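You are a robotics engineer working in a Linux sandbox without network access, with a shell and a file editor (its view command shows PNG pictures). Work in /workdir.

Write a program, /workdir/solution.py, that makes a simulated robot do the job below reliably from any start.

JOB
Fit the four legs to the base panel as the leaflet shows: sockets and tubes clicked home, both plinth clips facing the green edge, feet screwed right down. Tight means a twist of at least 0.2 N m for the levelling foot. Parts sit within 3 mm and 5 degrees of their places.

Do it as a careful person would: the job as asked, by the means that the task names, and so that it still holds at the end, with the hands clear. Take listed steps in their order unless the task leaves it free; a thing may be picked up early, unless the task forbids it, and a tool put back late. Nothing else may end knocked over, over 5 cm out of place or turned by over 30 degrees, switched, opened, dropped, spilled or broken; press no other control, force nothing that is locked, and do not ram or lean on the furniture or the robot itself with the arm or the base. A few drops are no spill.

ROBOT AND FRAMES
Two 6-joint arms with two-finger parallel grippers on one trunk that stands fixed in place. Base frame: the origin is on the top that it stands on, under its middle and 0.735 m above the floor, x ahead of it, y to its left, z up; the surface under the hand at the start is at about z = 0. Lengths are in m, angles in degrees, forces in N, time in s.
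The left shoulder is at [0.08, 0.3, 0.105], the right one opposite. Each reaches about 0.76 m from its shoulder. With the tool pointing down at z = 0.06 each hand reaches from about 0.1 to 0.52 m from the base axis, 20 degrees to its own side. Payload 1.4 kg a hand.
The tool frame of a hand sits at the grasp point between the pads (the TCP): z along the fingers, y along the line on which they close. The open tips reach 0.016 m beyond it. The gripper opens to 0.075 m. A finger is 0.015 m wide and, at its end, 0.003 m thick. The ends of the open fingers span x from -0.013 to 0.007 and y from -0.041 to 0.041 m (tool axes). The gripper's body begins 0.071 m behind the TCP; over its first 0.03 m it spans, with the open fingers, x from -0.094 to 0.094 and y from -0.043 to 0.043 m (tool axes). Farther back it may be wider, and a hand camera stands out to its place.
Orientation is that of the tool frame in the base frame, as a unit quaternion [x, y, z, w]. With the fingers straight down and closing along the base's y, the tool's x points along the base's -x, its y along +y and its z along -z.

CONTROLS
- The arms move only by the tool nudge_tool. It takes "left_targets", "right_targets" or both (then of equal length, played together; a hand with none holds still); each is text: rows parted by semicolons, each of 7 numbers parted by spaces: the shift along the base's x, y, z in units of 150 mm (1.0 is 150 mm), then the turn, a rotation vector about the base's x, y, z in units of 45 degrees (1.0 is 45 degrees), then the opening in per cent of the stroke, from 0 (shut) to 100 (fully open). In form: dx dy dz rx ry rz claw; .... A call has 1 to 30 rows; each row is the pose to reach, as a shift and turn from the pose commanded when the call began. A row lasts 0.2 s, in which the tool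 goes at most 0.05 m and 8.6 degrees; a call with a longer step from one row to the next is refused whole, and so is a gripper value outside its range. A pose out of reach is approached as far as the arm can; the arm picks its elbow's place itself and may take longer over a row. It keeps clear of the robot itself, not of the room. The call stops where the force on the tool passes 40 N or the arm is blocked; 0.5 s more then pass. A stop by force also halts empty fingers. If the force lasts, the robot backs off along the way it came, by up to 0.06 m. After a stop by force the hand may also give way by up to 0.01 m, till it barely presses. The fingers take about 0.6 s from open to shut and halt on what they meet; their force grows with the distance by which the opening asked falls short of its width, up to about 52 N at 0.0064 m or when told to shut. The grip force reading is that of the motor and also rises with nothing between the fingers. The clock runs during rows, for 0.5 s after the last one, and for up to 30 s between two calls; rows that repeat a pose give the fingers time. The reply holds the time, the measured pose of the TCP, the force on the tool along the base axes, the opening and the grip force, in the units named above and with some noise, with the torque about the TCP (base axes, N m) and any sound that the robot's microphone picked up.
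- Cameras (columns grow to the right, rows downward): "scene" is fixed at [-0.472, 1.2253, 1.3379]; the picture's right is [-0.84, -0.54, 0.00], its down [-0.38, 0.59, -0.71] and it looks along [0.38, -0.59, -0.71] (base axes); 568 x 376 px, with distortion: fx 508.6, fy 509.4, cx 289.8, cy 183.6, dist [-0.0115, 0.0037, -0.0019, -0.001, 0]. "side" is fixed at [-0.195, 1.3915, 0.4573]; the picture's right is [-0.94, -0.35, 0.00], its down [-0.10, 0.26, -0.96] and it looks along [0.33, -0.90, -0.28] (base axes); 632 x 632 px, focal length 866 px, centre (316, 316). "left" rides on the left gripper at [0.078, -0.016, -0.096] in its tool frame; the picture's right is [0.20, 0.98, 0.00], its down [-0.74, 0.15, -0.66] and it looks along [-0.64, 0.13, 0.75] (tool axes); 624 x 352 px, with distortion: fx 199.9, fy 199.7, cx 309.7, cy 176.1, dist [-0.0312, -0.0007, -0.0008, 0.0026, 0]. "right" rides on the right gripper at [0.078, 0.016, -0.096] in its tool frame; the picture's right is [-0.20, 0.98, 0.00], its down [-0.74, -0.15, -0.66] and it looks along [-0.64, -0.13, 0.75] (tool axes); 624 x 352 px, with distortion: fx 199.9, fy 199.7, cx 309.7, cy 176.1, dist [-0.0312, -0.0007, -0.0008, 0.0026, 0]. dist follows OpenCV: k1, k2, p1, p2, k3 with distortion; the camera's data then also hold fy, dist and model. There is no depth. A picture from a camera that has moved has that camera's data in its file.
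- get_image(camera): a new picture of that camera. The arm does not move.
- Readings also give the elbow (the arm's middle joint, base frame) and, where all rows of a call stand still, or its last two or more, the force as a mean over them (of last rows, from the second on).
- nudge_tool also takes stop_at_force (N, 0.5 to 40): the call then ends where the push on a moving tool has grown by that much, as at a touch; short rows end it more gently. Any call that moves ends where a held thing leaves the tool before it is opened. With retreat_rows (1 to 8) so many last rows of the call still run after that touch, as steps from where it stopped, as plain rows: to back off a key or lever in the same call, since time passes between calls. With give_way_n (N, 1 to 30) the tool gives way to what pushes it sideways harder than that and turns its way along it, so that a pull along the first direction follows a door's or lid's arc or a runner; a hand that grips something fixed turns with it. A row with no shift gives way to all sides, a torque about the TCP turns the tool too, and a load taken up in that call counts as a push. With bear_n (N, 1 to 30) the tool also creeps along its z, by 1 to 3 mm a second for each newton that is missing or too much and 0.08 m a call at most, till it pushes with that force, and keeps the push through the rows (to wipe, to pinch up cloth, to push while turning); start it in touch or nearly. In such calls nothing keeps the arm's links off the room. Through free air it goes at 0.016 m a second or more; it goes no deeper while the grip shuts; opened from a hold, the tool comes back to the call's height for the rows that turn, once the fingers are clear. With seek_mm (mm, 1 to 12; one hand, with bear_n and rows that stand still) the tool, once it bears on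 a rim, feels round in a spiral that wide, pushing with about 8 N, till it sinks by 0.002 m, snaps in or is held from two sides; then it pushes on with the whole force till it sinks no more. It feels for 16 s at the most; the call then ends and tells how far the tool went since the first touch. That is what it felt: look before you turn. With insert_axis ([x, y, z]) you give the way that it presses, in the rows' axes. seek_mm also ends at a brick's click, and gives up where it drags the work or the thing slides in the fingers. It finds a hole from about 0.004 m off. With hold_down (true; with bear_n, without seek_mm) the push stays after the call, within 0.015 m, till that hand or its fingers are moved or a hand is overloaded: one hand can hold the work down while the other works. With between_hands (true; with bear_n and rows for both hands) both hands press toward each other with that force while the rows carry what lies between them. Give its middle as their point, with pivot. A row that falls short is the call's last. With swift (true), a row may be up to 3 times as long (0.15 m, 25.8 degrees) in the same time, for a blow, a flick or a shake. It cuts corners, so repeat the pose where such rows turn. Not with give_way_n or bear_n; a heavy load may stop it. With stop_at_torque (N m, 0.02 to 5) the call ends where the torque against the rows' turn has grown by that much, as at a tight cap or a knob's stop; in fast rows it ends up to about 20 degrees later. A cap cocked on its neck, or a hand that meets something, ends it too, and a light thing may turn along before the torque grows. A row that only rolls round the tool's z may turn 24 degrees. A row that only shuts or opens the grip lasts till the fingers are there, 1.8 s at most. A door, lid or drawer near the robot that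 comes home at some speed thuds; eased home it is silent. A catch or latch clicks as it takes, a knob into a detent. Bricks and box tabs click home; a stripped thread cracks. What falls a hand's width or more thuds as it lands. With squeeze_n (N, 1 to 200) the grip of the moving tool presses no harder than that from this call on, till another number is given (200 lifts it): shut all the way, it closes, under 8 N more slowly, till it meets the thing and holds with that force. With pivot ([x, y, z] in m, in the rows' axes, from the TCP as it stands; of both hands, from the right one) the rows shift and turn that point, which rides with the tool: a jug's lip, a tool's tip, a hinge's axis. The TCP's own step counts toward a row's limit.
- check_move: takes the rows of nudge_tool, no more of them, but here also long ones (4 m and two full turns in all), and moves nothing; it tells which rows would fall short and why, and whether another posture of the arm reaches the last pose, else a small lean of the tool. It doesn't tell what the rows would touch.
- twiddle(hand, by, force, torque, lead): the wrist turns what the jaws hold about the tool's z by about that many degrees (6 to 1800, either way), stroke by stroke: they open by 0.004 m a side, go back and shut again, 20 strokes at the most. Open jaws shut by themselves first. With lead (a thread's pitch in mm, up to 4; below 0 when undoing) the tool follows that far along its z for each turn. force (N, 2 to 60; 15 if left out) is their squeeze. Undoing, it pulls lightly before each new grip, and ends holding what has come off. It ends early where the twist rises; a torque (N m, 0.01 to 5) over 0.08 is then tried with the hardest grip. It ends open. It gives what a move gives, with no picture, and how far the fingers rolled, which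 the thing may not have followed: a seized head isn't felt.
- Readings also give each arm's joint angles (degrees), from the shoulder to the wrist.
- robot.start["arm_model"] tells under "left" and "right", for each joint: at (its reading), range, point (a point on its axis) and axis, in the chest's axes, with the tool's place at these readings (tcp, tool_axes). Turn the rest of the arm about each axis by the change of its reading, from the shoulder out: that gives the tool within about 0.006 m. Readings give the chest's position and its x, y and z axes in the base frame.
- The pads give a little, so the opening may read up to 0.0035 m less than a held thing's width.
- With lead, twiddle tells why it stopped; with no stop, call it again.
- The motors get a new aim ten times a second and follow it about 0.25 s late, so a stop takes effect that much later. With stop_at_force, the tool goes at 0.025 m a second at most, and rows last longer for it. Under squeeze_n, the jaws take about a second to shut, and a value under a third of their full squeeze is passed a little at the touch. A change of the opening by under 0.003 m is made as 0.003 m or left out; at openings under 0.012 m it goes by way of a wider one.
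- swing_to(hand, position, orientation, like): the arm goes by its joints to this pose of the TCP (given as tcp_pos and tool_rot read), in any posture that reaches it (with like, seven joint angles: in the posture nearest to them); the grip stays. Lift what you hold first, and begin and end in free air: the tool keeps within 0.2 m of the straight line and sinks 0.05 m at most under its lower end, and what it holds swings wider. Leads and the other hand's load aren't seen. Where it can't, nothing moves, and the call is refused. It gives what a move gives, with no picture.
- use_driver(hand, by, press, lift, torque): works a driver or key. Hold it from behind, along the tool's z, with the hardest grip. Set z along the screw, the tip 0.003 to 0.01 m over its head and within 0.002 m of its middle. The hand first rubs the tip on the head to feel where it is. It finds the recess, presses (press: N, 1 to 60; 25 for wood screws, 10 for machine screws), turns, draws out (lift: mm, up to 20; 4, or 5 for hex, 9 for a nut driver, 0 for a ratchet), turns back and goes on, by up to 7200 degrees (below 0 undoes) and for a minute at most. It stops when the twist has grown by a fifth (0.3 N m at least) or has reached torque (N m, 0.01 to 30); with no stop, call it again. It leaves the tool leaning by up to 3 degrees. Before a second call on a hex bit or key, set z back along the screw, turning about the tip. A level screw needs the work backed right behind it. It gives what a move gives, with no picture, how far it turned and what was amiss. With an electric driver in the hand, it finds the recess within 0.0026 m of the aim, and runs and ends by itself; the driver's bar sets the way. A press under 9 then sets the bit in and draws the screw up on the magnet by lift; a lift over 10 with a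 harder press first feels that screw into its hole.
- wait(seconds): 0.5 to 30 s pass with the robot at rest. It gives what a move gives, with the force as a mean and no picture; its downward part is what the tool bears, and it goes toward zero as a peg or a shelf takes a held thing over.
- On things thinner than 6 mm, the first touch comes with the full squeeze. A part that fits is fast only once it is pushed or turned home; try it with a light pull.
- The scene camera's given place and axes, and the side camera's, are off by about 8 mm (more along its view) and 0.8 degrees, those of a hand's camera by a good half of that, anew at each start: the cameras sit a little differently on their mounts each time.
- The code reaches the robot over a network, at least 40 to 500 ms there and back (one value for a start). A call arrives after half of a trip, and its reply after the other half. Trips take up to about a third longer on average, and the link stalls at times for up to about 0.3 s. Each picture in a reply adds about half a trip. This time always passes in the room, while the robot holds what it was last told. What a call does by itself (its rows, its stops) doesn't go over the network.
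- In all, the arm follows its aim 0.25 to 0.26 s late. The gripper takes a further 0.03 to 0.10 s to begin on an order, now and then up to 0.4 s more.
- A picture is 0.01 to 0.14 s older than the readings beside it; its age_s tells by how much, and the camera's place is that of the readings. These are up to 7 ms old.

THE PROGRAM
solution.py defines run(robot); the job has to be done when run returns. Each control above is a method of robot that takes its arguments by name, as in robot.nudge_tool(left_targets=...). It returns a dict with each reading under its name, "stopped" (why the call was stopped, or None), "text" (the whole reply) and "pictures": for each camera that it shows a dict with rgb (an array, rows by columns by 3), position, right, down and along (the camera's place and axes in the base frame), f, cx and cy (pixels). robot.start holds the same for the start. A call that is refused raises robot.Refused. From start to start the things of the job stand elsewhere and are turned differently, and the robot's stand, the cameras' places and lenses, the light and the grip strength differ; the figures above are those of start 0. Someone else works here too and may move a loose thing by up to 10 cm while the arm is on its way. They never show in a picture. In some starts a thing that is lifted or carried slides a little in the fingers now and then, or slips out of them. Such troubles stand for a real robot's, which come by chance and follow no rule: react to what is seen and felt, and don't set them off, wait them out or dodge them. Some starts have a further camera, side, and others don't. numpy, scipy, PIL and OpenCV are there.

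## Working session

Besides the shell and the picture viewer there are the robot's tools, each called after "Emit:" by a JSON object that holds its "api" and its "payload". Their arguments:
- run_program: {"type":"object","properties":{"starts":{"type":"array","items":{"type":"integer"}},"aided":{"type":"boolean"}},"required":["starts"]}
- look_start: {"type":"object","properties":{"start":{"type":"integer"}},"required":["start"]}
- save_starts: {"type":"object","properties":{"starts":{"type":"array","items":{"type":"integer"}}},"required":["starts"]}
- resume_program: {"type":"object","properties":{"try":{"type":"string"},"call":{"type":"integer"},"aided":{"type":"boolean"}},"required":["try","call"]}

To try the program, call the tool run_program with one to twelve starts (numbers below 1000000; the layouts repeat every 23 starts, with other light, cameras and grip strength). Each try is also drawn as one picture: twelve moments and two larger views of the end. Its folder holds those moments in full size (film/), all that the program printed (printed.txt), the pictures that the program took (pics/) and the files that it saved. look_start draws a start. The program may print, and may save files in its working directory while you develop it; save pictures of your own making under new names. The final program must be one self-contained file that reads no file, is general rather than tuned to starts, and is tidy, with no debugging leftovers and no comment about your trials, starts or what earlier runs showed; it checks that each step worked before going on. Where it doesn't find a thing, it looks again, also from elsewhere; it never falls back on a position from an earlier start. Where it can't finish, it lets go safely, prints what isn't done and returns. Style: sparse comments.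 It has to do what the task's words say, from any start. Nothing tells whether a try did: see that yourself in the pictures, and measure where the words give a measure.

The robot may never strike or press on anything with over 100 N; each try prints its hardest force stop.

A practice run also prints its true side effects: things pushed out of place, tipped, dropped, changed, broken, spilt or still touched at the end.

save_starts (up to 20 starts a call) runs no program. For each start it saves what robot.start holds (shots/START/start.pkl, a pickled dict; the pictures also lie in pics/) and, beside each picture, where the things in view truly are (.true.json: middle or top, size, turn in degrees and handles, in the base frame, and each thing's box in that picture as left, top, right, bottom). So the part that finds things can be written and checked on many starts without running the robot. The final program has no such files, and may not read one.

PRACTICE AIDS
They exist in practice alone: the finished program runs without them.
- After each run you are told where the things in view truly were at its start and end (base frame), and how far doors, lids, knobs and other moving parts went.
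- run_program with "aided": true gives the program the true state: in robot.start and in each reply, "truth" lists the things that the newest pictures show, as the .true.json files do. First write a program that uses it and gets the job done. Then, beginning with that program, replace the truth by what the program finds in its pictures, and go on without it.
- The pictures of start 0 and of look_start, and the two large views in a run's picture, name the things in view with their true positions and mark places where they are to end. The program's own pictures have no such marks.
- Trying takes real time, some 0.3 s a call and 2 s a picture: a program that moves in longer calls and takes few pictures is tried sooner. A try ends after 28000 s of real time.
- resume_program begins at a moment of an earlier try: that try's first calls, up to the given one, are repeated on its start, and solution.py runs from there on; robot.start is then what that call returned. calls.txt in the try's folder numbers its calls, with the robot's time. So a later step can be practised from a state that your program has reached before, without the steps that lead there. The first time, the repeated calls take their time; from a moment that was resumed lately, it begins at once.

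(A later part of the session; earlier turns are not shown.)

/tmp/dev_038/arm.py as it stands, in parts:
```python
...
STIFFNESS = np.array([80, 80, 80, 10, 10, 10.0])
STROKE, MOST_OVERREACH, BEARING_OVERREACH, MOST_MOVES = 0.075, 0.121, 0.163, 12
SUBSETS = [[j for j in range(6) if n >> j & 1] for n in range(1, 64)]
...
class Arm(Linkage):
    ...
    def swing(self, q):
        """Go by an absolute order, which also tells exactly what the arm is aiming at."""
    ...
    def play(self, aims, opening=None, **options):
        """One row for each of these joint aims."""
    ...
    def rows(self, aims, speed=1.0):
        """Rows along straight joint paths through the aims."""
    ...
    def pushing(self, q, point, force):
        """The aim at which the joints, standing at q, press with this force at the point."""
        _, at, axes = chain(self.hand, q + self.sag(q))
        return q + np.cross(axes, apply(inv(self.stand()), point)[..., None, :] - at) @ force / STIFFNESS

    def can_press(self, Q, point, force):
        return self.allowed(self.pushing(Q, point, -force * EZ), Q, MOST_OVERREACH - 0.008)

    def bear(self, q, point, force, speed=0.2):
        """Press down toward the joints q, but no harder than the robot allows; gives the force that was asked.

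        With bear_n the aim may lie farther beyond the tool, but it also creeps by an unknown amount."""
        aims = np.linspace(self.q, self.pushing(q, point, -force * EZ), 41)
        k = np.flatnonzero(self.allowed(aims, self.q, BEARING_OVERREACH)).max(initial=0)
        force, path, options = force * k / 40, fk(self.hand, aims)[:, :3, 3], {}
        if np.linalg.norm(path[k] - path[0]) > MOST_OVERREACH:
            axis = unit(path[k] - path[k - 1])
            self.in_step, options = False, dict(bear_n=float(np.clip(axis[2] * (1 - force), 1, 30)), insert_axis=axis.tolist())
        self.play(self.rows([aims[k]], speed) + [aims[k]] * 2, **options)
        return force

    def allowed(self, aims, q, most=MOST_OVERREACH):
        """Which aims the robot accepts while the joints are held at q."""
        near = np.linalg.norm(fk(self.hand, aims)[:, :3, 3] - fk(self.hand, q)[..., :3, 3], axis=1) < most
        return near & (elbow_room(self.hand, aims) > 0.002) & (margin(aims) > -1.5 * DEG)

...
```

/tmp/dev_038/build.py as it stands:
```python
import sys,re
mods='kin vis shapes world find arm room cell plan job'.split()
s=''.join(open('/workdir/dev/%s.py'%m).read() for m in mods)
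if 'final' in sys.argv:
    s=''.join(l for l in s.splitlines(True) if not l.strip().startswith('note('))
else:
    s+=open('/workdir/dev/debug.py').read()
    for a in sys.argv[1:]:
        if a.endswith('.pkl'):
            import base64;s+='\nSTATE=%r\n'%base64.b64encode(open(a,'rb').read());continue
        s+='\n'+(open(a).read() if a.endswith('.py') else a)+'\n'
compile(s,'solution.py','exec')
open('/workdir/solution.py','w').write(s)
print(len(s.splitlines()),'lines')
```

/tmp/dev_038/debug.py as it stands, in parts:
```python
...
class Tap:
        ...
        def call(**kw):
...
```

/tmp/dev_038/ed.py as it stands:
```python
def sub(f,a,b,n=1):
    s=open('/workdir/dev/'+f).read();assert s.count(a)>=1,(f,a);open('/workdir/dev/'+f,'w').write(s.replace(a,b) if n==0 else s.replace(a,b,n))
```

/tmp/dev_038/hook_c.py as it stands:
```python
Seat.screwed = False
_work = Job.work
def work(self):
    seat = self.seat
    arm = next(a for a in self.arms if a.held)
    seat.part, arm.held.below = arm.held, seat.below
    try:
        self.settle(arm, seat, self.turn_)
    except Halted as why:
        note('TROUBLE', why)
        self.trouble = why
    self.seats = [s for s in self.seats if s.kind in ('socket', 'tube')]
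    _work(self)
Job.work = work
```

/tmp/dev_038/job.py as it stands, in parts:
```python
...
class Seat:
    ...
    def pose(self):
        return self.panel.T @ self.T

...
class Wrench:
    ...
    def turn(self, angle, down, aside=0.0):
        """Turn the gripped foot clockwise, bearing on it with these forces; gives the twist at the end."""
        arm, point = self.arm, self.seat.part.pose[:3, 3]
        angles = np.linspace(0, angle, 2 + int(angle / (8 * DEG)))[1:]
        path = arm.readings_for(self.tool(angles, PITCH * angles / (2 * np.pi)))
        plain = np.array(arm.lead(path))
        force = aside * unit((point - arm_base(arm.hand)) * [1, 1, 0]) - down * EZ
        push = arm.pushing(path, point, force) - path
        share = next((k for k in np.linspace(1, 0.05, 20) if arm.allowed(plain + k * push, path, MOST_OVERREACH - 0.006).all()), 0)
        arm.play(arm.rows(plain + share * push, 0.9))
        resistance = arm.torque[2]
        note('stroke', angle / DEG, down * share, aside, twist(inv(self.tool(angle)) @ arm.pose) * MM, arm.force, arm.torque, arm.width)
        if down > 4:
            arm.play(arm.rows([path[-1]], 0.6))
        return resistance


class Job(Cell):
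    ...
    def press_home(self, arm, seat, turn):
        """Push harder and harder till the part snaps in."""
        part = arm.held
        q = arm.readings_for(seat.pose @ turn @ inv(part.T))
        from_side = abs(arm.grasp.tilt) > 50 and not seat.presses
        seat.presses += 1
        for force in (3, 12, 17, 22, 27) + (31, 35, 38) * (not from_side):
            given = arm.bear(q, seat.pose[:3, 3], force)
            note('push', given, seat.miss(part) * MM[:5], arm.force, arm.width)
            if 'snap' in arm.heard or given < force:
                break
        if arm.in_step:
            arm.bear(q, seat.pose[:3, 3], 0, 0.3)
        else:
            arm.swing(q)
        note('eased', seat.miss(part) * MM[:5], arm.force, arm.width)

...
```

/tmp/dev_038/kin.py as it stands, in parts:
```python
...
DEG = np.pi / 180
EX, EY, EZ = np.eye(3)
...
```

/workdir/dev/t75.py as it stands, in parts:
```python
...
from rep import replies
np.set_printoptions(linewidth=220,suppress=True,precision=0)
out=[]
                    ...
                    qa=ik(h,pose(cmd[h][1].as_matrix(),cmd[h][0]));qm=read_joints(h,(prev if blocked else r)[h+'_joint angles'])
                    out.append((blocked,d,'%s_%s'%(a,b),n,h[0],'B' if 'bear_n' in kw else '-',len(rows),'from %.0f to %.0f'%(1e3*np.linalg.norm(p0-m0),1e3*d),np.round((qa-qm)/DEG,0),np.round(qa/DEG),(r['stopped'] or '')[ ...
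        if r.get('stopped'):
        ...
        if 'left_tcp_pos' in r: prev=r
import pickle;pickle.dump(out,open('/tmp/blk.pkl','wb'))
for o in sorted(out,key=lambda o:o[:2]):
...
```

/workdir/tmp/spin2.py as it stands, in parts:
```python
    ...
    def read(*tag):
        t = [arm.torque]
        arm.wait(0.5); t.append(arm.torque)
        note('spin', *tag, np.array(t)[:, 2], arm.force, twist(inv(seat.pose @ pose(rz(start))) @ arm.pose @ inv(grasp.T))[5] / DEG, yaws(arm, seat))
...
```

```bash
cd /workdir/runs; grep -v "fits\|align\|truth\|travel\|spare" 038_start144/notes.txt | awk '/checkpoint/{c++} c>=1 && c<=4' | cut -c1-150 | head -190
```

```text
109 #62 checkpoint 
109 #62 choose [[0.0 0.1 31.8 2.9] [0.0 0.0 30.3 2.6] [0.0 0.0 29.9 1.4] [0.0 0.0 29.9 2.2]]
109 #62 reach left socket [0.31 -0.043 0.028] tilt 10
143 #74 gripped 0.042 [-0.2 1.0 -0.8 -1.6 -0.1 1.1]
146 #77 in hand 0.042 [-0.207 0.184 -0.471 0.402 -0.343 0.013] True
146 #77 deliver 2 0.04228
150 #80 in hand 0.042 [-0.237 0.28 -0.507 0.784 -0.317 0.849] True
154 #84 in hand 0.042 [-0.2 0.4 -0.6 1.1 -0.4 1.6] True
159 #88 in hand 0.042 [-0.2 0.4 -0.5 1.3 -0.4 2.0] True
176 #102 in hand 0.042 [-0.2 0.4 -0.7 1.4 -0.4 2.3] True
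177 #103 hover [-1.4 0.8 18.3 -0.2 -0.5]
181 #105 sunk [-0.2 -0.5 9.8 -1.1 -0.0] [-1.9 0.8 0.4]
182 #106 tried [-0.1 -0.8 4.1 -0.3 -0.2] [2.2 -1.1 9.5]
184 #107 push 3 [0.4 -0.4 4.6 -0.3 -0.2] [1.1 -0.0 5.9] 0.042
186 #108 push 12 [0.5 -0.2 2.3 -0.3 -0.2] [1.2 -0.2 14.0] 0.042
187 #109 push 17 [0.322 -0.606 0.905 -0.355 -0.198] [0.1 0.1 16.2] 0.042
189 #110 push 22 [0.779 -0.665 -0.788 -0.483 -0.135] [0.4 0.0 20.9] 0.0418
191 #111 said ['heard: snap']
191 #111 push 27 [1.3 -0.8 -5.2 -0.7 -0.0] [-1.0 0.6 23.4] 0.0418
193 #112 eased [0.09 -0.392 -0.424 -0.164 -0.227] [-1.1 0.5 -0.3] 0.0418
199 #117 left True [-0.138 0.151 0.023 -0.041 0.05] 169.6
199 #117 checkpoint 
199 #117 choose [[0.0 30.7 2.6] [0.0 30.3 1.4] [0.0 30.4 2.2]]
199 #117 reach left socket [0.342 0.375 0.028] tilt 10
217 #127 gripped 0.0416 [-0.0 -1.0 0.6 0.3 0.6 0.9]
220 #130 in hand 0.0416 [0.1 0.2 -1.4 0.2 -0.6 0.3] True
220 #130 deliver 3 0.02246
223 #133 in hand 0.0416 [0.2 0.2 -1.5 0.1 -0.7 -0.3] True
228 #137 in hand 0.0416 [0.2 0.2 -1.6 0.2 -0.8 -0.4] True
235 #143 in hand 0.0416 [0.3 0.2 -1.6 0.2 -0.9 -0.6] True
240 #148 in hand 0.0416 [0.3 0.2 -1.6 0.2 -1.0 -0.6] True
244 #150 hover [-1.3 -0.0 17.6 0.2 -0.0]
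247 #152 sunk [-0.0 -0.7 10.0 -0.9 0.2] [-1.6 0.4 0.7]
248 #153 tried [0.2 -0.3 3.9 -0.2 0.2] [1.9 0.2 8.9]
250 #154 push 3 [0.4 0.0 4.5 -0.2 0.2] [0.5 0.3 6.2] 0.0416
251 #155 push 12 [0.4 -0.3 2.9 -0.2 0.2] [1.0 0.3 13.3] 0.0416
253 #156 push 17 [0.878 -0.392 0.643 -0.201 0.145] [-0.5 -0.2 17.6] 0.0416
255 #157 said ['heard: snap']
255 #157 push 22 [0.6 -0.5 -3.3 -0.1 0.1] [-0.1 -0.3 18.9] 0.0416
257 #158 eased [0.215 0.198 0.04 0.135 0.075] [-2.4 0.3 -2.1] 0.0416
263 #163 left True [-0.024 -0.024 -0.02 -0.044 0.186] 179.2
263 #163 checkpoint 
263 #163 choose [[30.5 1.4] [30.6 2.2]]
263 #163 reach right socket [0.146 -0.063 0.022] tilt 30
283 #170 TROUBLE the socket has moved
321 #187 found socket 0.8125 [0.152 -0.063 0.022] [0.446 0.118 0.887] s0.81 s0.80 s0.75 s0.74
321 #187 choose [[30.0 0.5] [30.0 0.5]]
321 #187 reach left socket [0.144 0.326 0.022] tilt 0
342 #193 TROUBLE the left arm fell short
344 #195 TROUBLE the left arm fell short
348 #198 choose [[37.6 0.5] [37.6 0.5]]
348 #198 reach left socket [0.152 -0.063 0.022] tilt 10
356 #202 TROUBLE the socket has moved
385 #220 found socket 0.7483 [0.147 -0.063 0.022] [-0.429 0.171 0.887] s0.75 s0.74 s0.72 s0.68
385 #220 choose [[37.6 5.1] [37.5 5.1]]
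385 #220 reach left socket [0.146 -0.063 0.022] tilt 0
412 #231 gripped 0.0407 [-0.3 -0.8 1.3 -0.0 0.0 0.5]
415 #234 in hand 0.0407 [-0.8 0.1 -0.8 0.0 -0.5 -2.3] True
415 #234 deliver 0 0.2771
421 #235 said ['heard: thud', 'stopped in row 23 (left hand): the held thing left the tool; the commanded pose is now the measured one']
421 #235 TROUBLE the left arm stopped in row 23 (left hand): the held thing left the tool; the commanded pose is now the measured one
437 #247 found socket 0.9882 [0.335 0.06 0.04] [0.269 -0.376 0.887] s0.99
437 #247 choose [[39.2 0.8] [38.6 1.0]]
437 #247 reach right socket [0.336 0.06 0.04] tilt 10
465 #259 gripped 0.042 [-0.5 -0.2 1.0 0.2 -0.8 0.0]
468 #262 in hand 0.042 [0.096 -0.028 -0.997 -0.215 0.695 -0.164] True
468 #262 deliver 0 0.03089
474 #266 in hand 0.042 [0.109 -0.087 -0.569 -0.396 0.573 -0.82] True
479 #270 in hand 0.042 [0.1 -0.1 -0.8 -0.5 0.5 -1.2] True
484 #275 in hand 0.042 [0.1 -0.1 -0.8 -0.5 0.4 -1.3] True
484 #275 hover [-0.6 -1.2 18.5 0.4 -0.4]
488 #277 sunk [0.6 -0.0 9.3 -0.2 -1.4] [-1.4 -2.2 1.1]
490 #278 tried [0.2 0.6 4.1 0.3 -0.5] [1.4 1.7 10.2]
491 #279 push 3 [0.5 0.5 4.6 0.4 -0.3] [0.6 0.7 5.9] 0.042
493 #280 push 12 [0.6 0.8 3.4 0.3 -0.4] [0.1 -0.2 11.4] 0.042
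495 #281 push 17 [1.0 1.1 1.2 0.2 -0.4] [0.3 0.4 17.3] 0.042
496 #282 push 22 [1.0 1.3 0.1 0.2 -0.5] [-0.6 0.2 20.9] 0.042
498 #283 said ['heard: snap']
498 #283 push 27 [2.6 2.5 -5.6 -0.1 -0.9] [-0.4 -1.1 24.5] 0.042
500 #284 eased [-0.26 0.376 -0.254 0.329 -0.246] [-0.51 -0.64 -0.01] 0.042
506 #289 left True [-0.181 -0.035 0.058 0.23 -0.272] -109.3
506 #289 checkpoint 
506 #289 choose [[37.6]]
506 #289 reach left socket [0.144 0.326 0.022] tilt -15
533 #301 gripped 0.0409 [-0.173 0.062 0.848 -0.763 0.992 0.832]
536 #304 in hand 0.0409 [0.3 0.1 -1.3 0.2 -1.3 -0.0] True
536 #304 deliver 1 1.993
541 #308 in hand 0.0409 [0.5 0.1 -1.4 0.3 -1.6 0.0] True
544 #311 in hand 0.0414 [0.5 0.1 -1.4 0.3 -1.6 0.1] False
561 #325 in hand 0.0414 [0.5 0.1 -1.4 0.3 -1.6 0.1] False
577 #339 in hand 0.0414 [0.4 0.1 -1.4 0.3 -1.6 0.2] False
592 #351 hover [1.6 -1.1 20.3 -0.6 -0.3]
596 #353 sunk [2.3 -0.8 20.3 -2.9 -0.8] [0.5 4.5 12.6]
600 #357 in hand 0.0414 [0.4 0.1 -1.4 0.3 -1.6 0.2] False
617 #371 in hand 0.0411 [0.4 0.1 -1.4 0.3 -1.6 0.2] False
634 #386 in hand 0.0411 [0.4 0.1 -1.4 0.2 -1.6 0.2] False
650 #398 hover [1.8 0.2 21.0 -0.7 -0.7]
653 #400 sunk [2.6 0.7 20.7 -2.6 -1.3] [0.3 4.0 12.2]
659 #405 in hand 0.0411 [0.4 0.1 -1.4 0.3 -1.6 0.2] False
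677 #420 in hand 0.0411 [0.4 0.1 -1.4 0.2 -1.6 0.2] False
693 #434 in hand 0.0411 [0.4 0.1 -1.4 0.2 -1.6 0.2] False
708 #446 hover [2.0 -0.4 20.4 0.0 -1.2]
712 #448 sunk [2.7 0.7 20.2 -2.0 -1.9] [-0.3 4.6 13.0]
715 #451 in hand 0.0409 [0.4 0.1 -1.4 0.3 -1.6 0.2] False
731 #465 in hand 0.0409 [0.3 0.1 -1.4 0.3 -1.6 0.2] False
748 #479 in hand 0.0409 [0.3 0.1 -1.4 0.3 -1.6 0.2] False
763 #491 hover [2.2 1.4 21.4 0.6 -0.3]
766 #493 sunk [2.3 1.2 20.7 -1.5 -0.9] [-0.3 4.3 13.3]
768 #494 tried [2.3 0.2 19.7 0.4 -0.7] [1.0 8.1 22.3]
771 #497 in hand 0.0409 [0.3 0.1 -1.4 0.3 -1.6 0.2] False
788 #511 in hand 0.0409 [0.3 0.1 -1.4 0.3 -1.6 0.1] False
804 #525 in hand 0.0409 [0.3 0.1 -1.4 0.3 -1.6 0.2] False
820 #537 hover [1.7 0.6 20.6 0.8 -0.9]
823 #539 sunk [2.4 1.4 20.3 -1.0 -1.5] [0.3 4.5 12.8]
825 #540 tried [1.9 0.3 19.4 1.0 -1.2] [0.9 9.3 22.5]
828 #543 in hand 0.0409 [0.3 0.1 -1.4 0.3 -1.6 0.2] False
845 #557 in hand 0.0407 [0.3 0.1 -1.4 0.3 -1.6 0.1] False
861 #571 in hand 0.0407 [0.3 0.1 -1.4 0.3 -1.6 0.1] False
876 #583 hover [-0.5 1.3 20.5 -0.4 -1.7]
880 #585 sunk [1.6 1.8 19.9 -2.8 -2.2] [0.4 4.1 11.9]
880 #585 TROUBLE the socket does not go in
884 #588 deliver 1 2.024
888 #592 in hand 0.0407 [0.3 0.1 -1.4 0.3 -1.6 0.1] False
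892 #595 in hand 0.0407 [0.3 0.1 -1.4 0.3 -1.6 0.2] False
908 #609 in hand 0.0407 [0.3 0.1 -1.4 0.3 -1.6 0.2] False
925 #623 in hand 0.0407 [0.3 0.1 -1.4 0.3 -1.6 0.2] False
940 #635 hover [-0.7 1.1 20.7 -0.2 -1.0]
943 #637 sunk [0.5 1.7 20.2 -2.4 -1.5] [0.4 5.3 12.5]
946 #638 tried [1.0 0.8 19.3 0.5 -1.3] [1.3 8.7 22.7]
948 #641 in hand 0.0407 [0.3 0.1 -1.4 0.3 -1.6 0.2] False
965 #655 in hand 0.0407 [0.3 0.1 -1.4 0.3 -1.6 0.2] False
982 #669 in hand 0.0407 [0.3 0.1 -1.4 0.3 -1.5 0.2] False
997 #681 hover [-1.1 -1.1 20.5 -0.0 -1.6]
1000 #683 sunk [0.7 0.9 19.9 -2.4 -2.7] [-0.4 3.8 10.9]
1004 #687 in hand 0.0407 [0.3 0.1 -1.4 0.3 -1.6 0.2] False
1022 #702 in hand 0.0407 [0.3 0.1 -1.4 0.3 -1.5 0.2] False
1039 #716 in hand 0.0407 [2.1 0.2 4.2 0.8 -0.7 -1.6] True
1043 #719 hover [-1.3 3.2 18.5 1.8 -0.4]
1046 #721 sunk [0.9 5.0 16.2 0.1 -1.1] [-0.4 3.3 9.0]
1048 #722 tried [0.5 4.3 14.9 0.5 -0.7] [1.5 6.4 18.5]
1051 #725 in hand 0.0407 [2.1 0.2 4.2 0.8 -0.7 -1.6] False
1055 #729 in hand 0.0407 [1.7 0.2 5.1 0.7 -0.4 -0.9] True
1058 #732 in hand 0.0407 [1.5 0.2 5.4 0.7 -0.0 -0.9] True
1060 #733 hover [-1.7 -2.7 18.1 2.0 0.0]
1064 #735 sunk [0.9 1.5 15.0 0.1 -1.3] [-0.9 1.3 5.6]
1068 #739 in hand 0.0407 [1.3 0.2 5.7 0.7 0.2 -0.9] True
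1073 #744 in hand 0.0407 [1.1 0.3 5.9 0.7 0.4 -0.9] True
1073 #744 hover [-3.8 1.6 17.4 1.5 -0.8]
1077 #746 sunk [1.1 3.6 14.4 -0.9 -1.5] [-0.9 1.0 5.4]
1080 #749 in hand 0.0407 [0.9 0.3 6.1 0.8 0.8 -1.0] True
1084 #753 in hand 0.0407 [0.6 0.3 6.2 0.8 1.3 -1.0] True
1084 #753 hover [-4.6 -1.2 17.9 0.4 -0.8]
1088 #755 sunk [0.7 0.9 14.2 -2.2 -1.6] [-1.2 1.3 5.6]
1091 #758 in hand 0.0407 [0.4 0.3 6.3 0.8 1.7 -1.0] True
1095 #762 in hand 0.0407 [0.2 0.3 6.4 0.9 2.3 -1.0] True
1095 #762 hover [-0.6 0.8 17.5 1.4 -1.5]
1099 #764 sunk [2.7 3.7 14.0 -0.5 -2.4] [-0.6 1.6 6.6]
1099 #764 TROUBLE the socket does not go in
1103 #767 deliver 1 1.596
1103 #767 put down 12.25 [0.35 0.45 0.022] [-0.462 0.0 0.887]
1109 #771 in hand 0.0407 [-0.1 0.3 6.4 0.9 2.8 -1.0] True
1134 #791 choose [[0.22]]
1134 #791 reach left socket [0.345 0.447 0.022] tilt 10
1140 #795 TROUBLE the socket has moved
1155 #805 found socket 0.9236 [0.364 0.451 0.022] [0.0 0.0 1.0] s0.92 s0.91
1155 #805 choose [[0.048]]
1155 #805 reach left socket [0.365 0.451 0.022] tilt 10
1177 #817 gripped 0.042 [0.209 -0.647 0.717 -0.59 0.524 -0.076]
1180 #820 in hand 0.042 [-0.9 0.0 -1.3 0.2 -0.8 0.3] True
1180 #820 deliver 1 0.01805
1184 #823 in hand 0.042 [-0.8 0.0 -1.5 0.4 -0.9 0.8] True
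1189 #827 in hand 0.042 [-0.8 0.0 -1.5 0.4 -0.9 0.9] True
1192 #830 in hand 0.042 [-0.8 0.0 -1.5 0.4 -1.0 1.0] True
1209 #844 in hand 0.042 [-0.7 0.0 -1.6 0.5 -1.0 1.1] True
1214 #848 hover [-2.9 0.2 18.4 1.2 0.2]
1218 #850 sunk [-0.4 -0.0 10.2 -1.0 0.7] [-0.94 0.86 0.71]
1219 #851 tried [0.5 0.1 4.9 -0.1 0.6] [1.2 0.5 8.6]
1221 #852 push 3 [0.3 0.0 4.8 0.0 0.6] [0.7 -0.0 7.9] 0.042
1222 #853 push 12 [0.5 -0.3 3.3 0.0 0.6] [-0.6 -0.3 14.6] 0.042
1224 #854 push 17 [0.7 -0.2 2.5 0.0 0.5] [-0.5 -0.5 17.6] 0.042
1225 #855 said ['heard: snap']
1225 #855 push 22 [0.787 0.01 -0.741 -0.104 0.489] [-0.1 0.4 19.4] 0.042
1227 #856 eased [-0.266 -0.067 0.483 0.073 0.467] [-0.3 -0.1 2.2] 0.042
1233 #861 left True [-0.095 -0.115 0.077 -0.08 0.385] 169.3
```

```bash
cd /workdir/dev; python3 - <<'E'
import pickle,numpy as np
np.set_printoptions(linewidth=220,suppress=True,precision=1)
src=open('t75.py').read().replace("np.round((qa-qm)/DEG,0)","np.round((qa-qm)/DEG,1)").replace("precision=0","precision=1").split('import pickle;')[0]
exec(src)
for o in sorted(out,key=lambda o:o[8][1])[-22:]: print(*o[2:9],*o[10:])
print()
for o in sorted(out,key=lambda o:np.abs(o[8][3:]).max())[-10:]: print(*o[2:9],*o[10:])
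E
```

```text
037_137 311 r B 6 from 120 to 141 [ -0.    8.2   4.7   4.4 -21.   -0.2]   [ 0.8  0.5 25.7]
021_5 412 r - 5 from 97 to 113 [-0.3  8.3  6.1  8.8 -5.7 -0.2]  S [-1.4 -0.9 26.5]
024_49 274 r - 5 from 96 to 113 [-0.3  8.5  5.3  9.1 -4.3 -0.2]  S [-0.4  0.4 24.4]
036_137 312 r B 5 from 133 to 149 [ -0.1   8.6   4.6   5.3 -22.7  -0.1]  S [ 0.4  0.7 26.9]
024_66 279 l - 5 from 101 to 115 [0.1 8.7 6.3 8.8 7.  0. ]  S [ 1.5 -0.8 27.8]
038_147 265 r B 6 from 121 to 148 [  0.    8.7   5.7  11.7 -15.3  -0.1] in row 6 (  [ 0.5  0.4 25.4]
027_105 296 r - 4 from 108 to 115 [ 0.1  8.9  5.6  8.3  5.7 -0.3]  S [-2.6 -0.5 24.5]
012_12 283 l - 10 from 130 to 163 [-0.   9.3  5.7  3.6 28.3  0.2] in row 10   [-0.7  0.1 29.3]
037_137 312 r B 5 from 141 to 158 [ -0.1   9.3   4.7   5.9 -24.4  -0.1]  S [ 0.9  1.1 29.4]
029_123 455 l - 4 from 104 to 116 [-0.1  9.5  6.1  5.2 -9.3  0.2]  S [-0.5 -0.3 30.1]
012_5 290 r - 9 from 131 to 167 [ 0.   9.6  5.4  5.5 21.6  0.3] in row 9 (  [-0.7 -0.  25.1]
013_7 102 r - 5 from 105 to 119 [-0.   9.8  6.3  5.1  1.1  0.5]  S [ 1.5 -0.4 29.4]
036_137 313 r B 5 from 149 to 168 [ -0.1   9.9   5.2   6.1 -25.9  -0.1]   [ 1.   1.1 32.1]
038_147 290 r B 5 from 111 to 125 [-0.1 10.2  4.8 11.2 -4.7  0.2]  S [ 1.1  0.8 28.8]
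012_3 398 r - 7 from 101 to 127 [-0.  11.   6.8  3.7 -0.4 -0.6] in row 7 (  [-0.9 -1.  30.3]
036_137 314 r B 5 from 168 to 189 [ -0.1  11.1   5.9   6.7 -29.3  -0.1] in row 4 (  [0.5 0.6 1.6]
012_3 103 r - 7 from 104 to 130 [-0.1 11.3  6.4  4.7 -1.   0.5] in row 7 (  [-0.1 -1.5 30.3]
012_3 324 r - 7 from 101 to 127 [ 0.  11.3  6.2  4.  -0.5 -0.6] in row 7 (  [-1.8 -0.3 30.9]
012_7 174 r - 7 from 99 to 124 [-0.1 11.4  6.3  2.9  0.5 -0.4] in row 6 (  [1.3 2.7 5.8]
012_3 249 r - 7 from 108 to 134 [-0.1 11.6  7.3  3.  -0.8 -0.3] in row 4 (  [-0.4  0.6  2.7]
012_7 99 r - 8 from 107 to 134 [-0.2 11.6  6.5  6.2  0.4 -0.4] in row 7 (  [0.8 1.2 3.2]
012_3 176 r - 7 from 108 to 134 [-0.1 11.9  6.7  3.5 -1.1 -0.3] in row 5 (  [0.2 1.1 3.4]

037_137 312 r B 5 from 141 to 158 [ -0.1   9.3   4.7   5.9 -24.4  -0.1]  S [ 0.9  1.1 29.4]
038_140 491 l - 5 from 101 to 113 [  0.    6.2   3.7  -5.4 -24.8  -0.1]  S [ 0.3  0.3 27.5]
036_137 313 r B 5 from 149 to 168 [ -0.1   9.9   5.2   6.1 -25.9  -0.1]   [ 1.   1.1 32.1]
023_16 655 l - 5 from 104 to 119 [ -0.5   5.9   4.5 -11.3 -28.   -0.5]   [ 1.   3.  34.2]
023_16 656 l - 3 from 119 to 119 [ -0.4   5.9   4.5 -11.1 -28.2  -0.4]   [ 1.   3.1 33.6]
012_12 283 l - 10 from 130 to 163 [-0.   9.3  5.7  3.6 28.3  0.2] in row 10   [-0.7  0.1 29.3]
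036_137 314 r B 5 from 168 to 189 [ -0.1  11.1   5.9   6.7 -29.3  -0.1] in row 4 (  [0.5 0.6 1.6]
013_5 386 l - 5 from 108 to 121 [-0.2  5.7  4.5 -0.7 29.5  0.1] in row 5 ( S [-0.6 -0.4 29.8]
017_7 665 r - 7 from 7 to 132 [  3.7  -6.7  27.3 -11.6  21.5  29.8] in row 7 (  [-0.1  0.6  1.8]
024_49 422 l - 5 from 104 to 117 [ 0.   5.   2.6 -8.  31.4 -0.6] in row 4 (  [-2.2 -0.9  4.8]
```

```bash
cd /workdir/dev; python3 - <<'E'
from ed import sub
sub('arm.py', "STROKE, MOST_OVERREACH, BEARING_OVERREACH, MOST_MOVES = 0.075, 0.121, 0.163, 12",
    "STROKE, MOST_MOVES = 0.075, 12\nSAFE_OVERREACH, MOST_OVERREACH, PEAK_OVERREACH, PEAK_LAG = 0.085, 0.115, 0.17, np.repeat([10.6, 28], 3) * DEG")
s=open('arm.py').read()
a=s.index("        With bear_n the aim may lie");b=s.index("    def allowed(")
s=s[:a]+'''        It allows more within a call than at its end, so a hard press is eased again in the same call."""
        aims = np.linspace(self.q, self.pushing(q, point, -force * EZ), 41)
        strong = (np.abs(aims - self.q) < PEAK_LAG).all(1)
        peak, rest = (np.flatnonzero(strong & self.allowed(aims, self.q, most)).max(initial=0) for most in (PEAK_OVERREACH, SAFE_OVERREACH))
        self.play(self.rows(aims[[peak] * 3 + [peak, peak, rest] * int(rest < peak)], speed))
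        return force * peak / 40

'''+s[b:]
open('arm.py','w').write(s)
sub('arm.py', "def allowed(self, aims, q, most=MOST_OVERREACH):", "def allowed(self, aims, q, most):")
sub('arm.py', "MOST_OVERREACH - 0.008)", "MOST_OVERREACH - 0.002)")
sub('job.py', "path, MOST_OVERREACH - 0.006)", "path, MOST_OVERREACH)")
sub('job.py', "(31, 35, 38) * (not from_side)", "(31, 35) * (not from_side)")
sub('job.py', '''        if arm.in_step:
            arm.bear(q, seat.pose[:3, 3], 0, 0.3)
        else:
            arm.swing(q)
''', '''        arm.bear(q, seat.pose[:3, 3], 0, 0.3)
''')
E
grep -n "OVERREACH\|allowed(" *.py | grep -v "^t[0-9]"; sed -n '/def bear/,/def look/p' arm.py; python3 build.py ../runs/034_start137/state0306.pkl hook_c.py
```

```text
arm.py:7:SAFE_OVERREACH, MOST_OVERREACH, PEAK_OVERREACH, PEAK_LAG = 0.085, 0.115, 0.17, np.repeat([10.6, 28], 3) * DEG
arm.py:219:        return self.allowed(self.pushing(Q, point, -force * EZ), Q, MOST_OVERREACH - 0.002)
arm.py:227:        peak, rest = (np.flatnonzero(strong & self.allowed(aims, self.q, most)).max(initial=0) for most in (PEAK_OVERREACH, SAFE_OVERREACH))
arm.py:231:    def allowed(self, aims, q, most):
job.py:72:        share = next((k for k in np.linspace(1, 0.05, 20) if arm.allowed(plain + k * push, path, MOST_OVERREACH).all()), 0)
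    def bear(self, q, point, force, speed=0.2):
        """Press down toward the joints q, but no harder than the robot allows; gives the force that was asked.

        It allows more within a call than at its end, so a hard press is eased again in the same call."""
        aims = np.linspace(self.q, self.pushing(q, point, -force * EZ), 41)
        strong = (np.abs(aims - self.q) < PEAK_LAG).all(1)
        peak, rest = (np.flatnonzero(strong & self.allowed(aims, self.q, most)).max(initial=0) for most in (PEAK_OVERREACH, SAFE_OVERREACH))
        self.play(self.rows(aims[[peak] * 3 + [peak, peak, rest] * int(rest < peak)], speed))
        return force * peak / 40

    def allowed(self, aims, q, most):
        """Which aims the robot accepts while the joints are held at q."""
        near = np.linalg.norm(fk(self.hand, aims)[:, :3, 3] - fk(self.hand, q)[..., :3, 3], axis=1) < most
        return near & (elbow_room(self.hand, aims) > 0.002) & (margin(aims) > -1.5 * DEG)

    def look(self):
2260 lines
```

Emit:
{"api": "resume_program", "payload": {"try": "034_start137", "call": 306}}

```text
start 137: the program ran to its end; ended at 971 s after 226 calls; force stops 0; side effects: none; picture: runs/039_start137/film.png
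truly, at the start (base frame, m): plinth clip middle [0.525, 0.4, 0.009], turned -89.0 degrees; plinth clip middle [0.558, -0.257, 0.009], turned -39.0 degrees; leg socket middle [0.144, 0.332, 0.022], turned -81.0 degrees; leg tube middle [0.265, 0.397, 0.017], turned -56.0 degrees; levelling foot middle [0.469, 0.308, 0.021], turned 101.0 degrees; leg socket middle [0.114, 0.015, 0.022], turned -99.0 degrees; leg tube middle [0.187, -0.241, 0.017], turned -114.0 degrees; levelling foot middle [0.408, -0.239, 0.021], turned -113.0 degrees; leg socket middle [0.274, 0.255, 0.028], turned -112.0 degrees; leg tube middle [0.394, 0.374, 0.017], turned 171.0 degrees; levelling foot middle [0.177, 0.457, 0.021], turned 157.0 degrees; leg socket middle [0.438, -0.133, 0.022], turned -87.0 degrees; leg tube middle [0.287, -0.291, 0.017], turned -127.0 degrees; levelling foot middle [0.462, -0.346, 0.021], turned -53.0 degrees; socket block middle [0.231, 0.272, 0.009], turned -112.0 degrees; socket block middle [0.336, -0.142, 0.009], turned -87.0 degrees
truly, at the end (base frame, m): plinth clip middle [0.525, 0.4, 0.009], turned -89.0 degrees; plinth clip middle [0.558, -0.257, 0.009], turned -39.0 degrees; leg socket middle [0.275, 0.15, 0.028], turned -84.0 degrees; leg tube middle [0.275, 0.15, 0.077], turned 87.0 degrees; levelling foot middle [0.469, 0.308, 0.021], turned 101.0 degrees; leg socket middle [0.455, 0.15, 0.028], turned -67.0 degrees; leg tube middle [0.275, -0.02, 0.077], turned -51.0 degrees; levelling foot middle [0.408, -0.239, 0.021], turned -113.0 degrees; leg socket middle [0.275, -0.02, 0.028], turned -148.0 degrees; leg tube middle [0.455, 0.15, 0.077], turned 80.0 degrees; levelling foot middle [0.177, 0.457, 0.021], turned 157.0 degrees; leg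 socket middle [0.455, -0.02, 0.028], turned 13.0 degrees; leg tube middle [0.455, -0.02, 0.077], turned 141.0 degrees; levelling foot middle [0.462, -0.346, 0.021], turned -53.0 degrees; long green tile middle [0.14, 0.654, 0.009], turned 0.0 degrees; grid yoke middle [0.235, -0.475, 0.022], turned -90.0 degrees
Setback: the left arm stopped in row 6 (left hand): the held thing left the tool; the commanded pose is now the measured one
Setback: the right arm stopped in row 13 (right hand): the held thing left the tool; the commanded pose is now the measured one
All four legs are fitted.
```

```bash
cd /workdir; ls runs | tail -20; grep -n "push\|said\|TROUBLE" runs/039_start137/notes.txt | head -80; cat runs/039_start137/printed.txt | tail -30
```

```text
033_start136
033_start137
033_start138
034_start137
035_start137
036_start137
037_start137
038_start139
038_start140
038_start141
038_start142
038_start143
038_start144
038_start145
038_start146
038_start147
038_start148
038_start149
038_start150
039_start137
1:547 #307 push 3 [0.6 -1.2 1.9 0.1 0.7] [1.6 -0.2 1.0] 0.0326
2:550 #308 push 12 [2.3 -1.8 -2.0 -0.7 0.9] [0.2 0.2 11.0] 0.0326
3:552 #309 push 17 [2.6 -1.2 -3.1 -0.9 0.8] [-0.8 -0.3 15.1] 0.0326
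4:556 #310 push 22 [2.5 -1.3 -3.1 -0.9 0.8] [0.3 0.8 14.5] 0.0326
5:561 #311 push 27 [2.8 -1.7 -3.4 -1.0 0.7] [-1.0 -0.5 15.0] 0.0326
6:567 #312 said ['heard: snap']
7:567 #312 push 31 [2.7 -0.9 -4.3 -1.1 0.5] [-0.3 1.0 15.3] 0.0326
27:619 #335 said ['stopped in row 6 (left hand): the held thing left the tool; the commanded pose is now the measured one']
28:619 #335 TROUBLE the left arm stopped in row 6 (left hand): the held thing left the tool; the commanded pose is now the measured one
70:697 #384 push 3 [0.2 -1.5 2.4 0.6 0.7] [0.1 -1.6 1.4] 0.0326
71:699 #385 push 12 [1.2 -2.8 -2.1 0.1 1.4] [-1.0 -0.3 11.4] 0.0326
72:701 #386 push 17 [1.7 -3.2 -3.3 -0.1 1.6] [-0.1 0.0 16.8] 0.0326
73:704 #387 push 22 [1.6 -3.4 -3.4 -0.2 1.5] [-0.1 -0.2 16.8] 0.0326
74:708 #388 said ['heard: snap']
75:708 #388 push 27 [1.8 -2.5 -4.7 -0.5 1.3] [0.5 0.3 18.4] 0.0326
96:756 #410 said ['stopped in row 13 (right hand): the held thing left the tool; the commanded pose is now the measured one']
97:756 #410 TROUBLE the right arm stopped in row 13 (right hand): the held thing left the tool; the commanded pose is now the measured one
157:876 #483 push 3 [-0.4 0.4 1.1 0.7 0.0] [-0.4 1.3 1.3] 0.0326
158:879 #484 push 12 [-0.8 1.9 -1.7 0.7 -0.7] [-0.2 1.3 11.0] 0.0326
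159:881 #485 push 17 [-0.7 2.2 -2.7 0.7 -0.9] [-0.3 0.6 16.0] 0.0326
160:883 #486 push 22 [-0.8 2.8 -3.6 0.6 -1.0] [-0.2 1.6 20.6] 0.0326
161:887 #487 said ['heard: snap']
162:887 #487 push 27 [-1.0 2.7 -4.5 0.1 -1.2] [0.1 1.8 19.5] 0.0326
195:948 #522 push 3 [0.1 -0.1 2.7 0.3 -0.2] [0.3 -1.6 1.0] 0.0329
196:950 #523 push 12 [0.5 -1.9 0.3 -0.2 0.3] [0.2 -0.4 11.5] 0.0329
197:952 #524 push 17 [1.2 -2.4 -0.7 -0.4 0.4] [0.2 -0.2 16.4] 0.0329
198:954 #525 said ['heard: snap']
199:954 #525 push 22 [4.0 -2.4 -4.3 -1.2 0.6] [0.5 -0.2 20.1] 0.0329
Setback: the left arm stopped in row 6 (left hand): the held thing left the tool; the commanded pose is now the measured one
Setback: the right arm stopped in row 13 (right hand): the held thing left the tool; the commanded pose is now the measured one
All four legs are fitted.
```

```bash
cd /workdir/dev; ls -la; wc -l *.py; cat build.py
```

```text
total 668
drwxr-xr-x 3 agent agent   4096 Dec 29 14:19 .
drwxr-xr-x 8 agent agent   4096 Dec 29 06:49 ..
-rw-r--r-- 1 agent agent  12404 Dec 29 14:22 arm.py
-rw-r--r-- 1 agent agent    619 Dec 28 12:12 build.py
-rw-r--r-- 1 agent agent  11705 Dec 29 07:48 cell.py
-rw-r--r-- 1 agent agent   5087 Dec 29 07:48 debug.py
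-rw-r--r-- 1 agent agent   3142 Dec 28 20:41 drop.py
-rw-r--r-- 1 agent agent    164 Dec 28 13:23 ed.py
-rw-r--r-- 1 agent agent 102224 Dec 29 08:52 final_033.txt
-rw-r--r-- 1 agent agent 102841 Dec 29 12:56 final_038.txt
-rw-r--r-- 1 agent agent  11574 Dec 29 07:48 find.py
-rw-r--r-- 1 agent agent   1364 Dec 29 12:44 hook_b.py
-rw-r--r-- 1 agent agent    414 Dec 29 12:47 hook_c.py
-rw-r--r-- 1 agent agent    403 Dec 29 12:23 hook_press.py
-rw-r--r-- 1 agent agent    208 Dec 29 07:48 hook_survey.py
-rw-r--r-- 1 agent agent    618 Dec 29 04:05 hook_tip.py
-rw-r--r-- 1 agent agent  28053 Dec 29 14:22 job.py
-rw-r--r-- 1 agent agent   6230 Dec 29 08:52 kin.py
-rw-r--r-- 1 agent agent   1610 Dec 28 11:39 lib.py
-rw-r--r-- 1 agent agent   2183 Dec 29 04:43 lint.py
-rw-r--r-- 1 agent agent   1704 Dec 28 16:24 off.py
drwxr-xr-x 2 agent agent   4096 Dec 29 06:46 old
-rw-r--r-- 1 agent agent    189 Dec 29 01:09 pad.py
-rw-r--r-- 1 agent agent   1123 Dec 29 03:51 pl.py
-rw-r--r-- 1 agent agent   8971 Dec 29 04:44 plan.py
-rw-r--r-- 1 agent agent    479 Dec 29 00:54 rep.py
-rw-r--r-- 1 agent agent   2013 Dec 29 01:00 replay.py
-rw-r--r-- 1 agent agent   2655 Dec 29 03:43 replay2.py
-rw-r--r-- 1 agent agent   1559 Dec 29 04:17 replay3.py
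-rw-r--r-- 1 agent agent   5781 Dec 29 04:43 room.py
-rw-r--r-- 1 agent agent   2812 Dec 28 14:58 shapes.py
-rw-r--r-- 1 agent agent    861 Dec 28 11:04 sheet.py
-rw-r--r-- 1 agent agent    572 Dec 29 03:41 summ.py
-rw-r--r-- 1 agent agent    358 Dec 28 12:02 t12.py
-rw-r--r-- 1 agent agent   1367 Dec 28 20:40 t13.py
-rw-r--r-- 1 agent agent    615 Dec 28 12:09 t14.py
-rw-r--r-- 1 agent agent    766 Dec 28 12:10 t15.py
-rw-r--r-- 1 agent agent    434 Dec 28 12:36 t16.py
-rw-r--r-- 1 agent agent    764 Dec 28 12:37 t17.py
-rw-r--r-- 1 agent agent   1360 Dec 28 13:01 t18.py
-rw-r--r-- 1 agent agent   2181 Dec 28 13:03 t19.py
-rw-r--r-- 1 agent agent   1578 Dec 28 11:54 t2.py
-rw-r--r-- 1 agent agent   1136 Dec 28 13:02 t20.py
-rw-r--r-- 1 agent agent   1908 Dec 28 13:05 t21.py
-rw-r--r-- 1 agent agent    402 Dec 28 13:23 t22.py
-rw-r--r-- 1 agent agent   1524 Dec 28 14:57 t23.py
-rw-r--r-- 1 agent agent    869 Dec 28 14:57 t24.py
-rw-r--r-- 1 agent agent    966 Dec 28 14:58 t25.py
-rw-r--r-- 1 agent agent    613 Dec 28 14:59 t26.py
-rw-r--r-- 1 agent agent    719 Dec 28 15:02 t27.py
-rw-r--r-- 1 agent agent   1284 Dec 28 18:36 t28.py
-rw-r--r-- 1 agent agent    716 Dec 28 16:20 t29.py
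-rw-r--r-- 1 agent agent   1480 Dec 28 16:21 t30.py
-rw-r--r-- 1 agent agent    612 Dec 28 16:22 t31.py
-rw-r--r-- 1 agent agent    366 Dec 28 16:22 t32.py
-rw-r--r-- 1 agent agent   1080 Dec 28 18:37 t33.py
-rw-r--r-- 1 agent agent   1344 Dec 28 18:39 t34.py
-rw-r--r-- 1 agent agent    529 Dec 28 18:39 t35.py
-rw-r--r-- 1 agent agent    875 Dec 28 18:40 t36.py
-rw-r--r-- 1 agent agent    417 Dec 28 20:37 t37.py
-rw-r--r-- 1 agent agent   1636 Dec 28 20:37 t38.py
-rw-r--r-- 1 agent agent    426 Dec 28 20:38 t39.py
-rw-r--r-- 1 agent agent   1542 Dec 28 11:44 t4.py
-rw-r--r-- 1 agent agent    562 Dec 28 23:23 t40.py
-rw-r--r-- 1 agent agent    940 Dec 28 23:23 t41.py
-rw-r--r-- 1 agent agent   1259 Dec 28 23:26 t42.py
-rw-r--r-- 1 agent agent    952 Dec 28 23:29 t43.py
-rw-r--r-- 1 agent agent    760 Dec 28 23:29 t44.py
-rw-r--r-- 1 agent agent   1283 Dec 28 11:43 t5.py
-rw-r--r-- 1 agent agent    990 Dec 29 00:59 t50.py
-rw-r--r-- 1 agent agent   1378 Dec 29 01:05 t51.py
-rw-r--r-- 1 agent agent    863 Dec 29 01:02 t52.py
-rw-r--r-- 1 agent agent    802 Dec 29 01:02 t53.py
-rw-r--r-- 1 agent agent    804 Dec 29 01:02 t54.py
-rw-r--r-- 1 agent agent    613 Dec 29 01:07 t55.py
-rw-r--r-- 1 agent agent    643 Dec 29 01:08 t56.py
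-rw-r--r-- 1 agent agent   2067 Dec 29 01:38 t57.py
-rw-r--r-- 1 agent agent    773 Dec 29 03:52 t60.py
-rw-r--r-- 1 agent agent    669 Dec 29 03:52 t61.py
-rw-r--r-- 1 agent agent   1717 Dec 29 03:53 t62.py
-rw-r--r-- 1 agent agent    498 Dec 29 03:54 t63.py
-rw-r--r-- 1 agent agent   1718 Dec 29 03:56 t64.py
-rw-r--r-- 1 agent agent   1228 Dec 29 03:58 t65.py
-rw-r--r-- 1 agent agent   1508 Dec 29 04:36 t66.py
-rw-r--r-- 1 agent agent    975 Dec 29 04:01 t67.py
-rw-r--r-- 1 agent agent   1822 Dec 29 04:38 t68.py
-rw-r--r-- 1 agent agent    990 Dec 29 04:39 t69.py
-rw-r--r-- 1 agent agent   1025 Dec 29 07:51 t70.py
-rw-r--r-- 1 agent agent   1244 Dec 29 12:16 t71.py
-rw-r--r-- 1 agent agent    637 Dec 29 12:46 t72.py
-rw-r--r-- 1 agent agent   1449 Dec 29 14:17 t73.py
-rw-r--r-- 1 agent agent   1913 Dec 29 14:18 t74.py
-rw-r--r-- 1 agent agent   2134 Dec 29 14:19 t75.py
-rw-r--r-- 1 agent agent   2143 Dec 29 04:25 tp.py
-rw-r--r-- 1 agent agent    623 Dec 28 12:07 v.py
-rw-r--r-- 1 agent agent   9466 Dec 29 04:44 vis.py
-rw-r--r-- 1 agent agent   7600 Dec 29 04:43 world.py
   247 arm.py
    14 build.py
   227 cell.py
   120 debug.py
    81 drop.py
     2 ed.py
   216 find.py
    35 hook_b.py
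    14 hook_c.py
    11 hook_press.py
     5 hook_survey.py
    14 hook_tip.py
   575 job.py
   189 kin.py
    30 lib.py
    33 lint.py
    29 off.py
     7 pad.py
    22 pl.py
   137 plan.py
    10 rep.py
    40 replay.py
    52 replay2.py
    26 replay3.py
   107 room.py
    50 shapes.py
    14 sheet.py
     7 summ.py
     9 t12.py
    23 t13.py
    10 t14.py
    14 t15.py
     5 t16.py
    14 t17.py
    24 t18.py
    38 t19.py
    34 t2.py
    17 t20.py
    32 t21.py
     7 t22.py
    26 t23.py
    19 t24.py
    16 t25.py
    12 t26.py
    13 t27.py
    25 t28.py
    13 t29.py
    21 t30.py
     9 t31.py
     4 t32.py
    22 t33.py
    23 t34.py
     9 t35.py
    17 t36.py
     7 t37.py
    26 t38.py
    10 t39.py
    23 t4.py
     9 t40.py
    18 t41.py
    22 t42.py
    16 t43.py
    12 t44.py
    21 t5.py
    21 t50.py
    21 t51.py
    20 t52.py
    20 t53.py
    15 t54.py
    12 t55.py
     9 t56.py
    37 t57.py
    13 t60.py
    17 t61.py
    30 t62.py
     6 t63.py
    29 t64.py
    15 t65.py
    25 t66.py
    20 t67.py
    22 t68.py
    17 t69.py
    20 t70.py
    23 t71.py
    11 t72.py
    23 t73.py
    32 t74.py
    36 t75.py
    41 tp.py
    15 v.py
   184 vis.py
   190 world.py
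  3858 total
import sys,re
mods='kin vis shapes world find arm room cell plan job'.split()
s=''.join(open('/workdir/dev/%s.py'%m).read() for m in mods)
if 'final' in sys.argv:
    s=''.join(l for l in s.splitlines(True) if not l.strip().startswith('note('))
else:
    s+=open('/workdir/dev/debug.py').read()
    for a in sys.argv[1:]:
        if a.endswith('.pkl'):
            import base64;s+='\nSTATE=%r\n'%base64.b64encode(open(a,'rb').read());continue
        s+='\n'+(open(a).read() if a.endswith('.py') else a)+'\n'
compile(s,'solution.py','exec')
open('/workdir/solution.py','w').write(s)
print(len(s.splitlines()),'lines')
```

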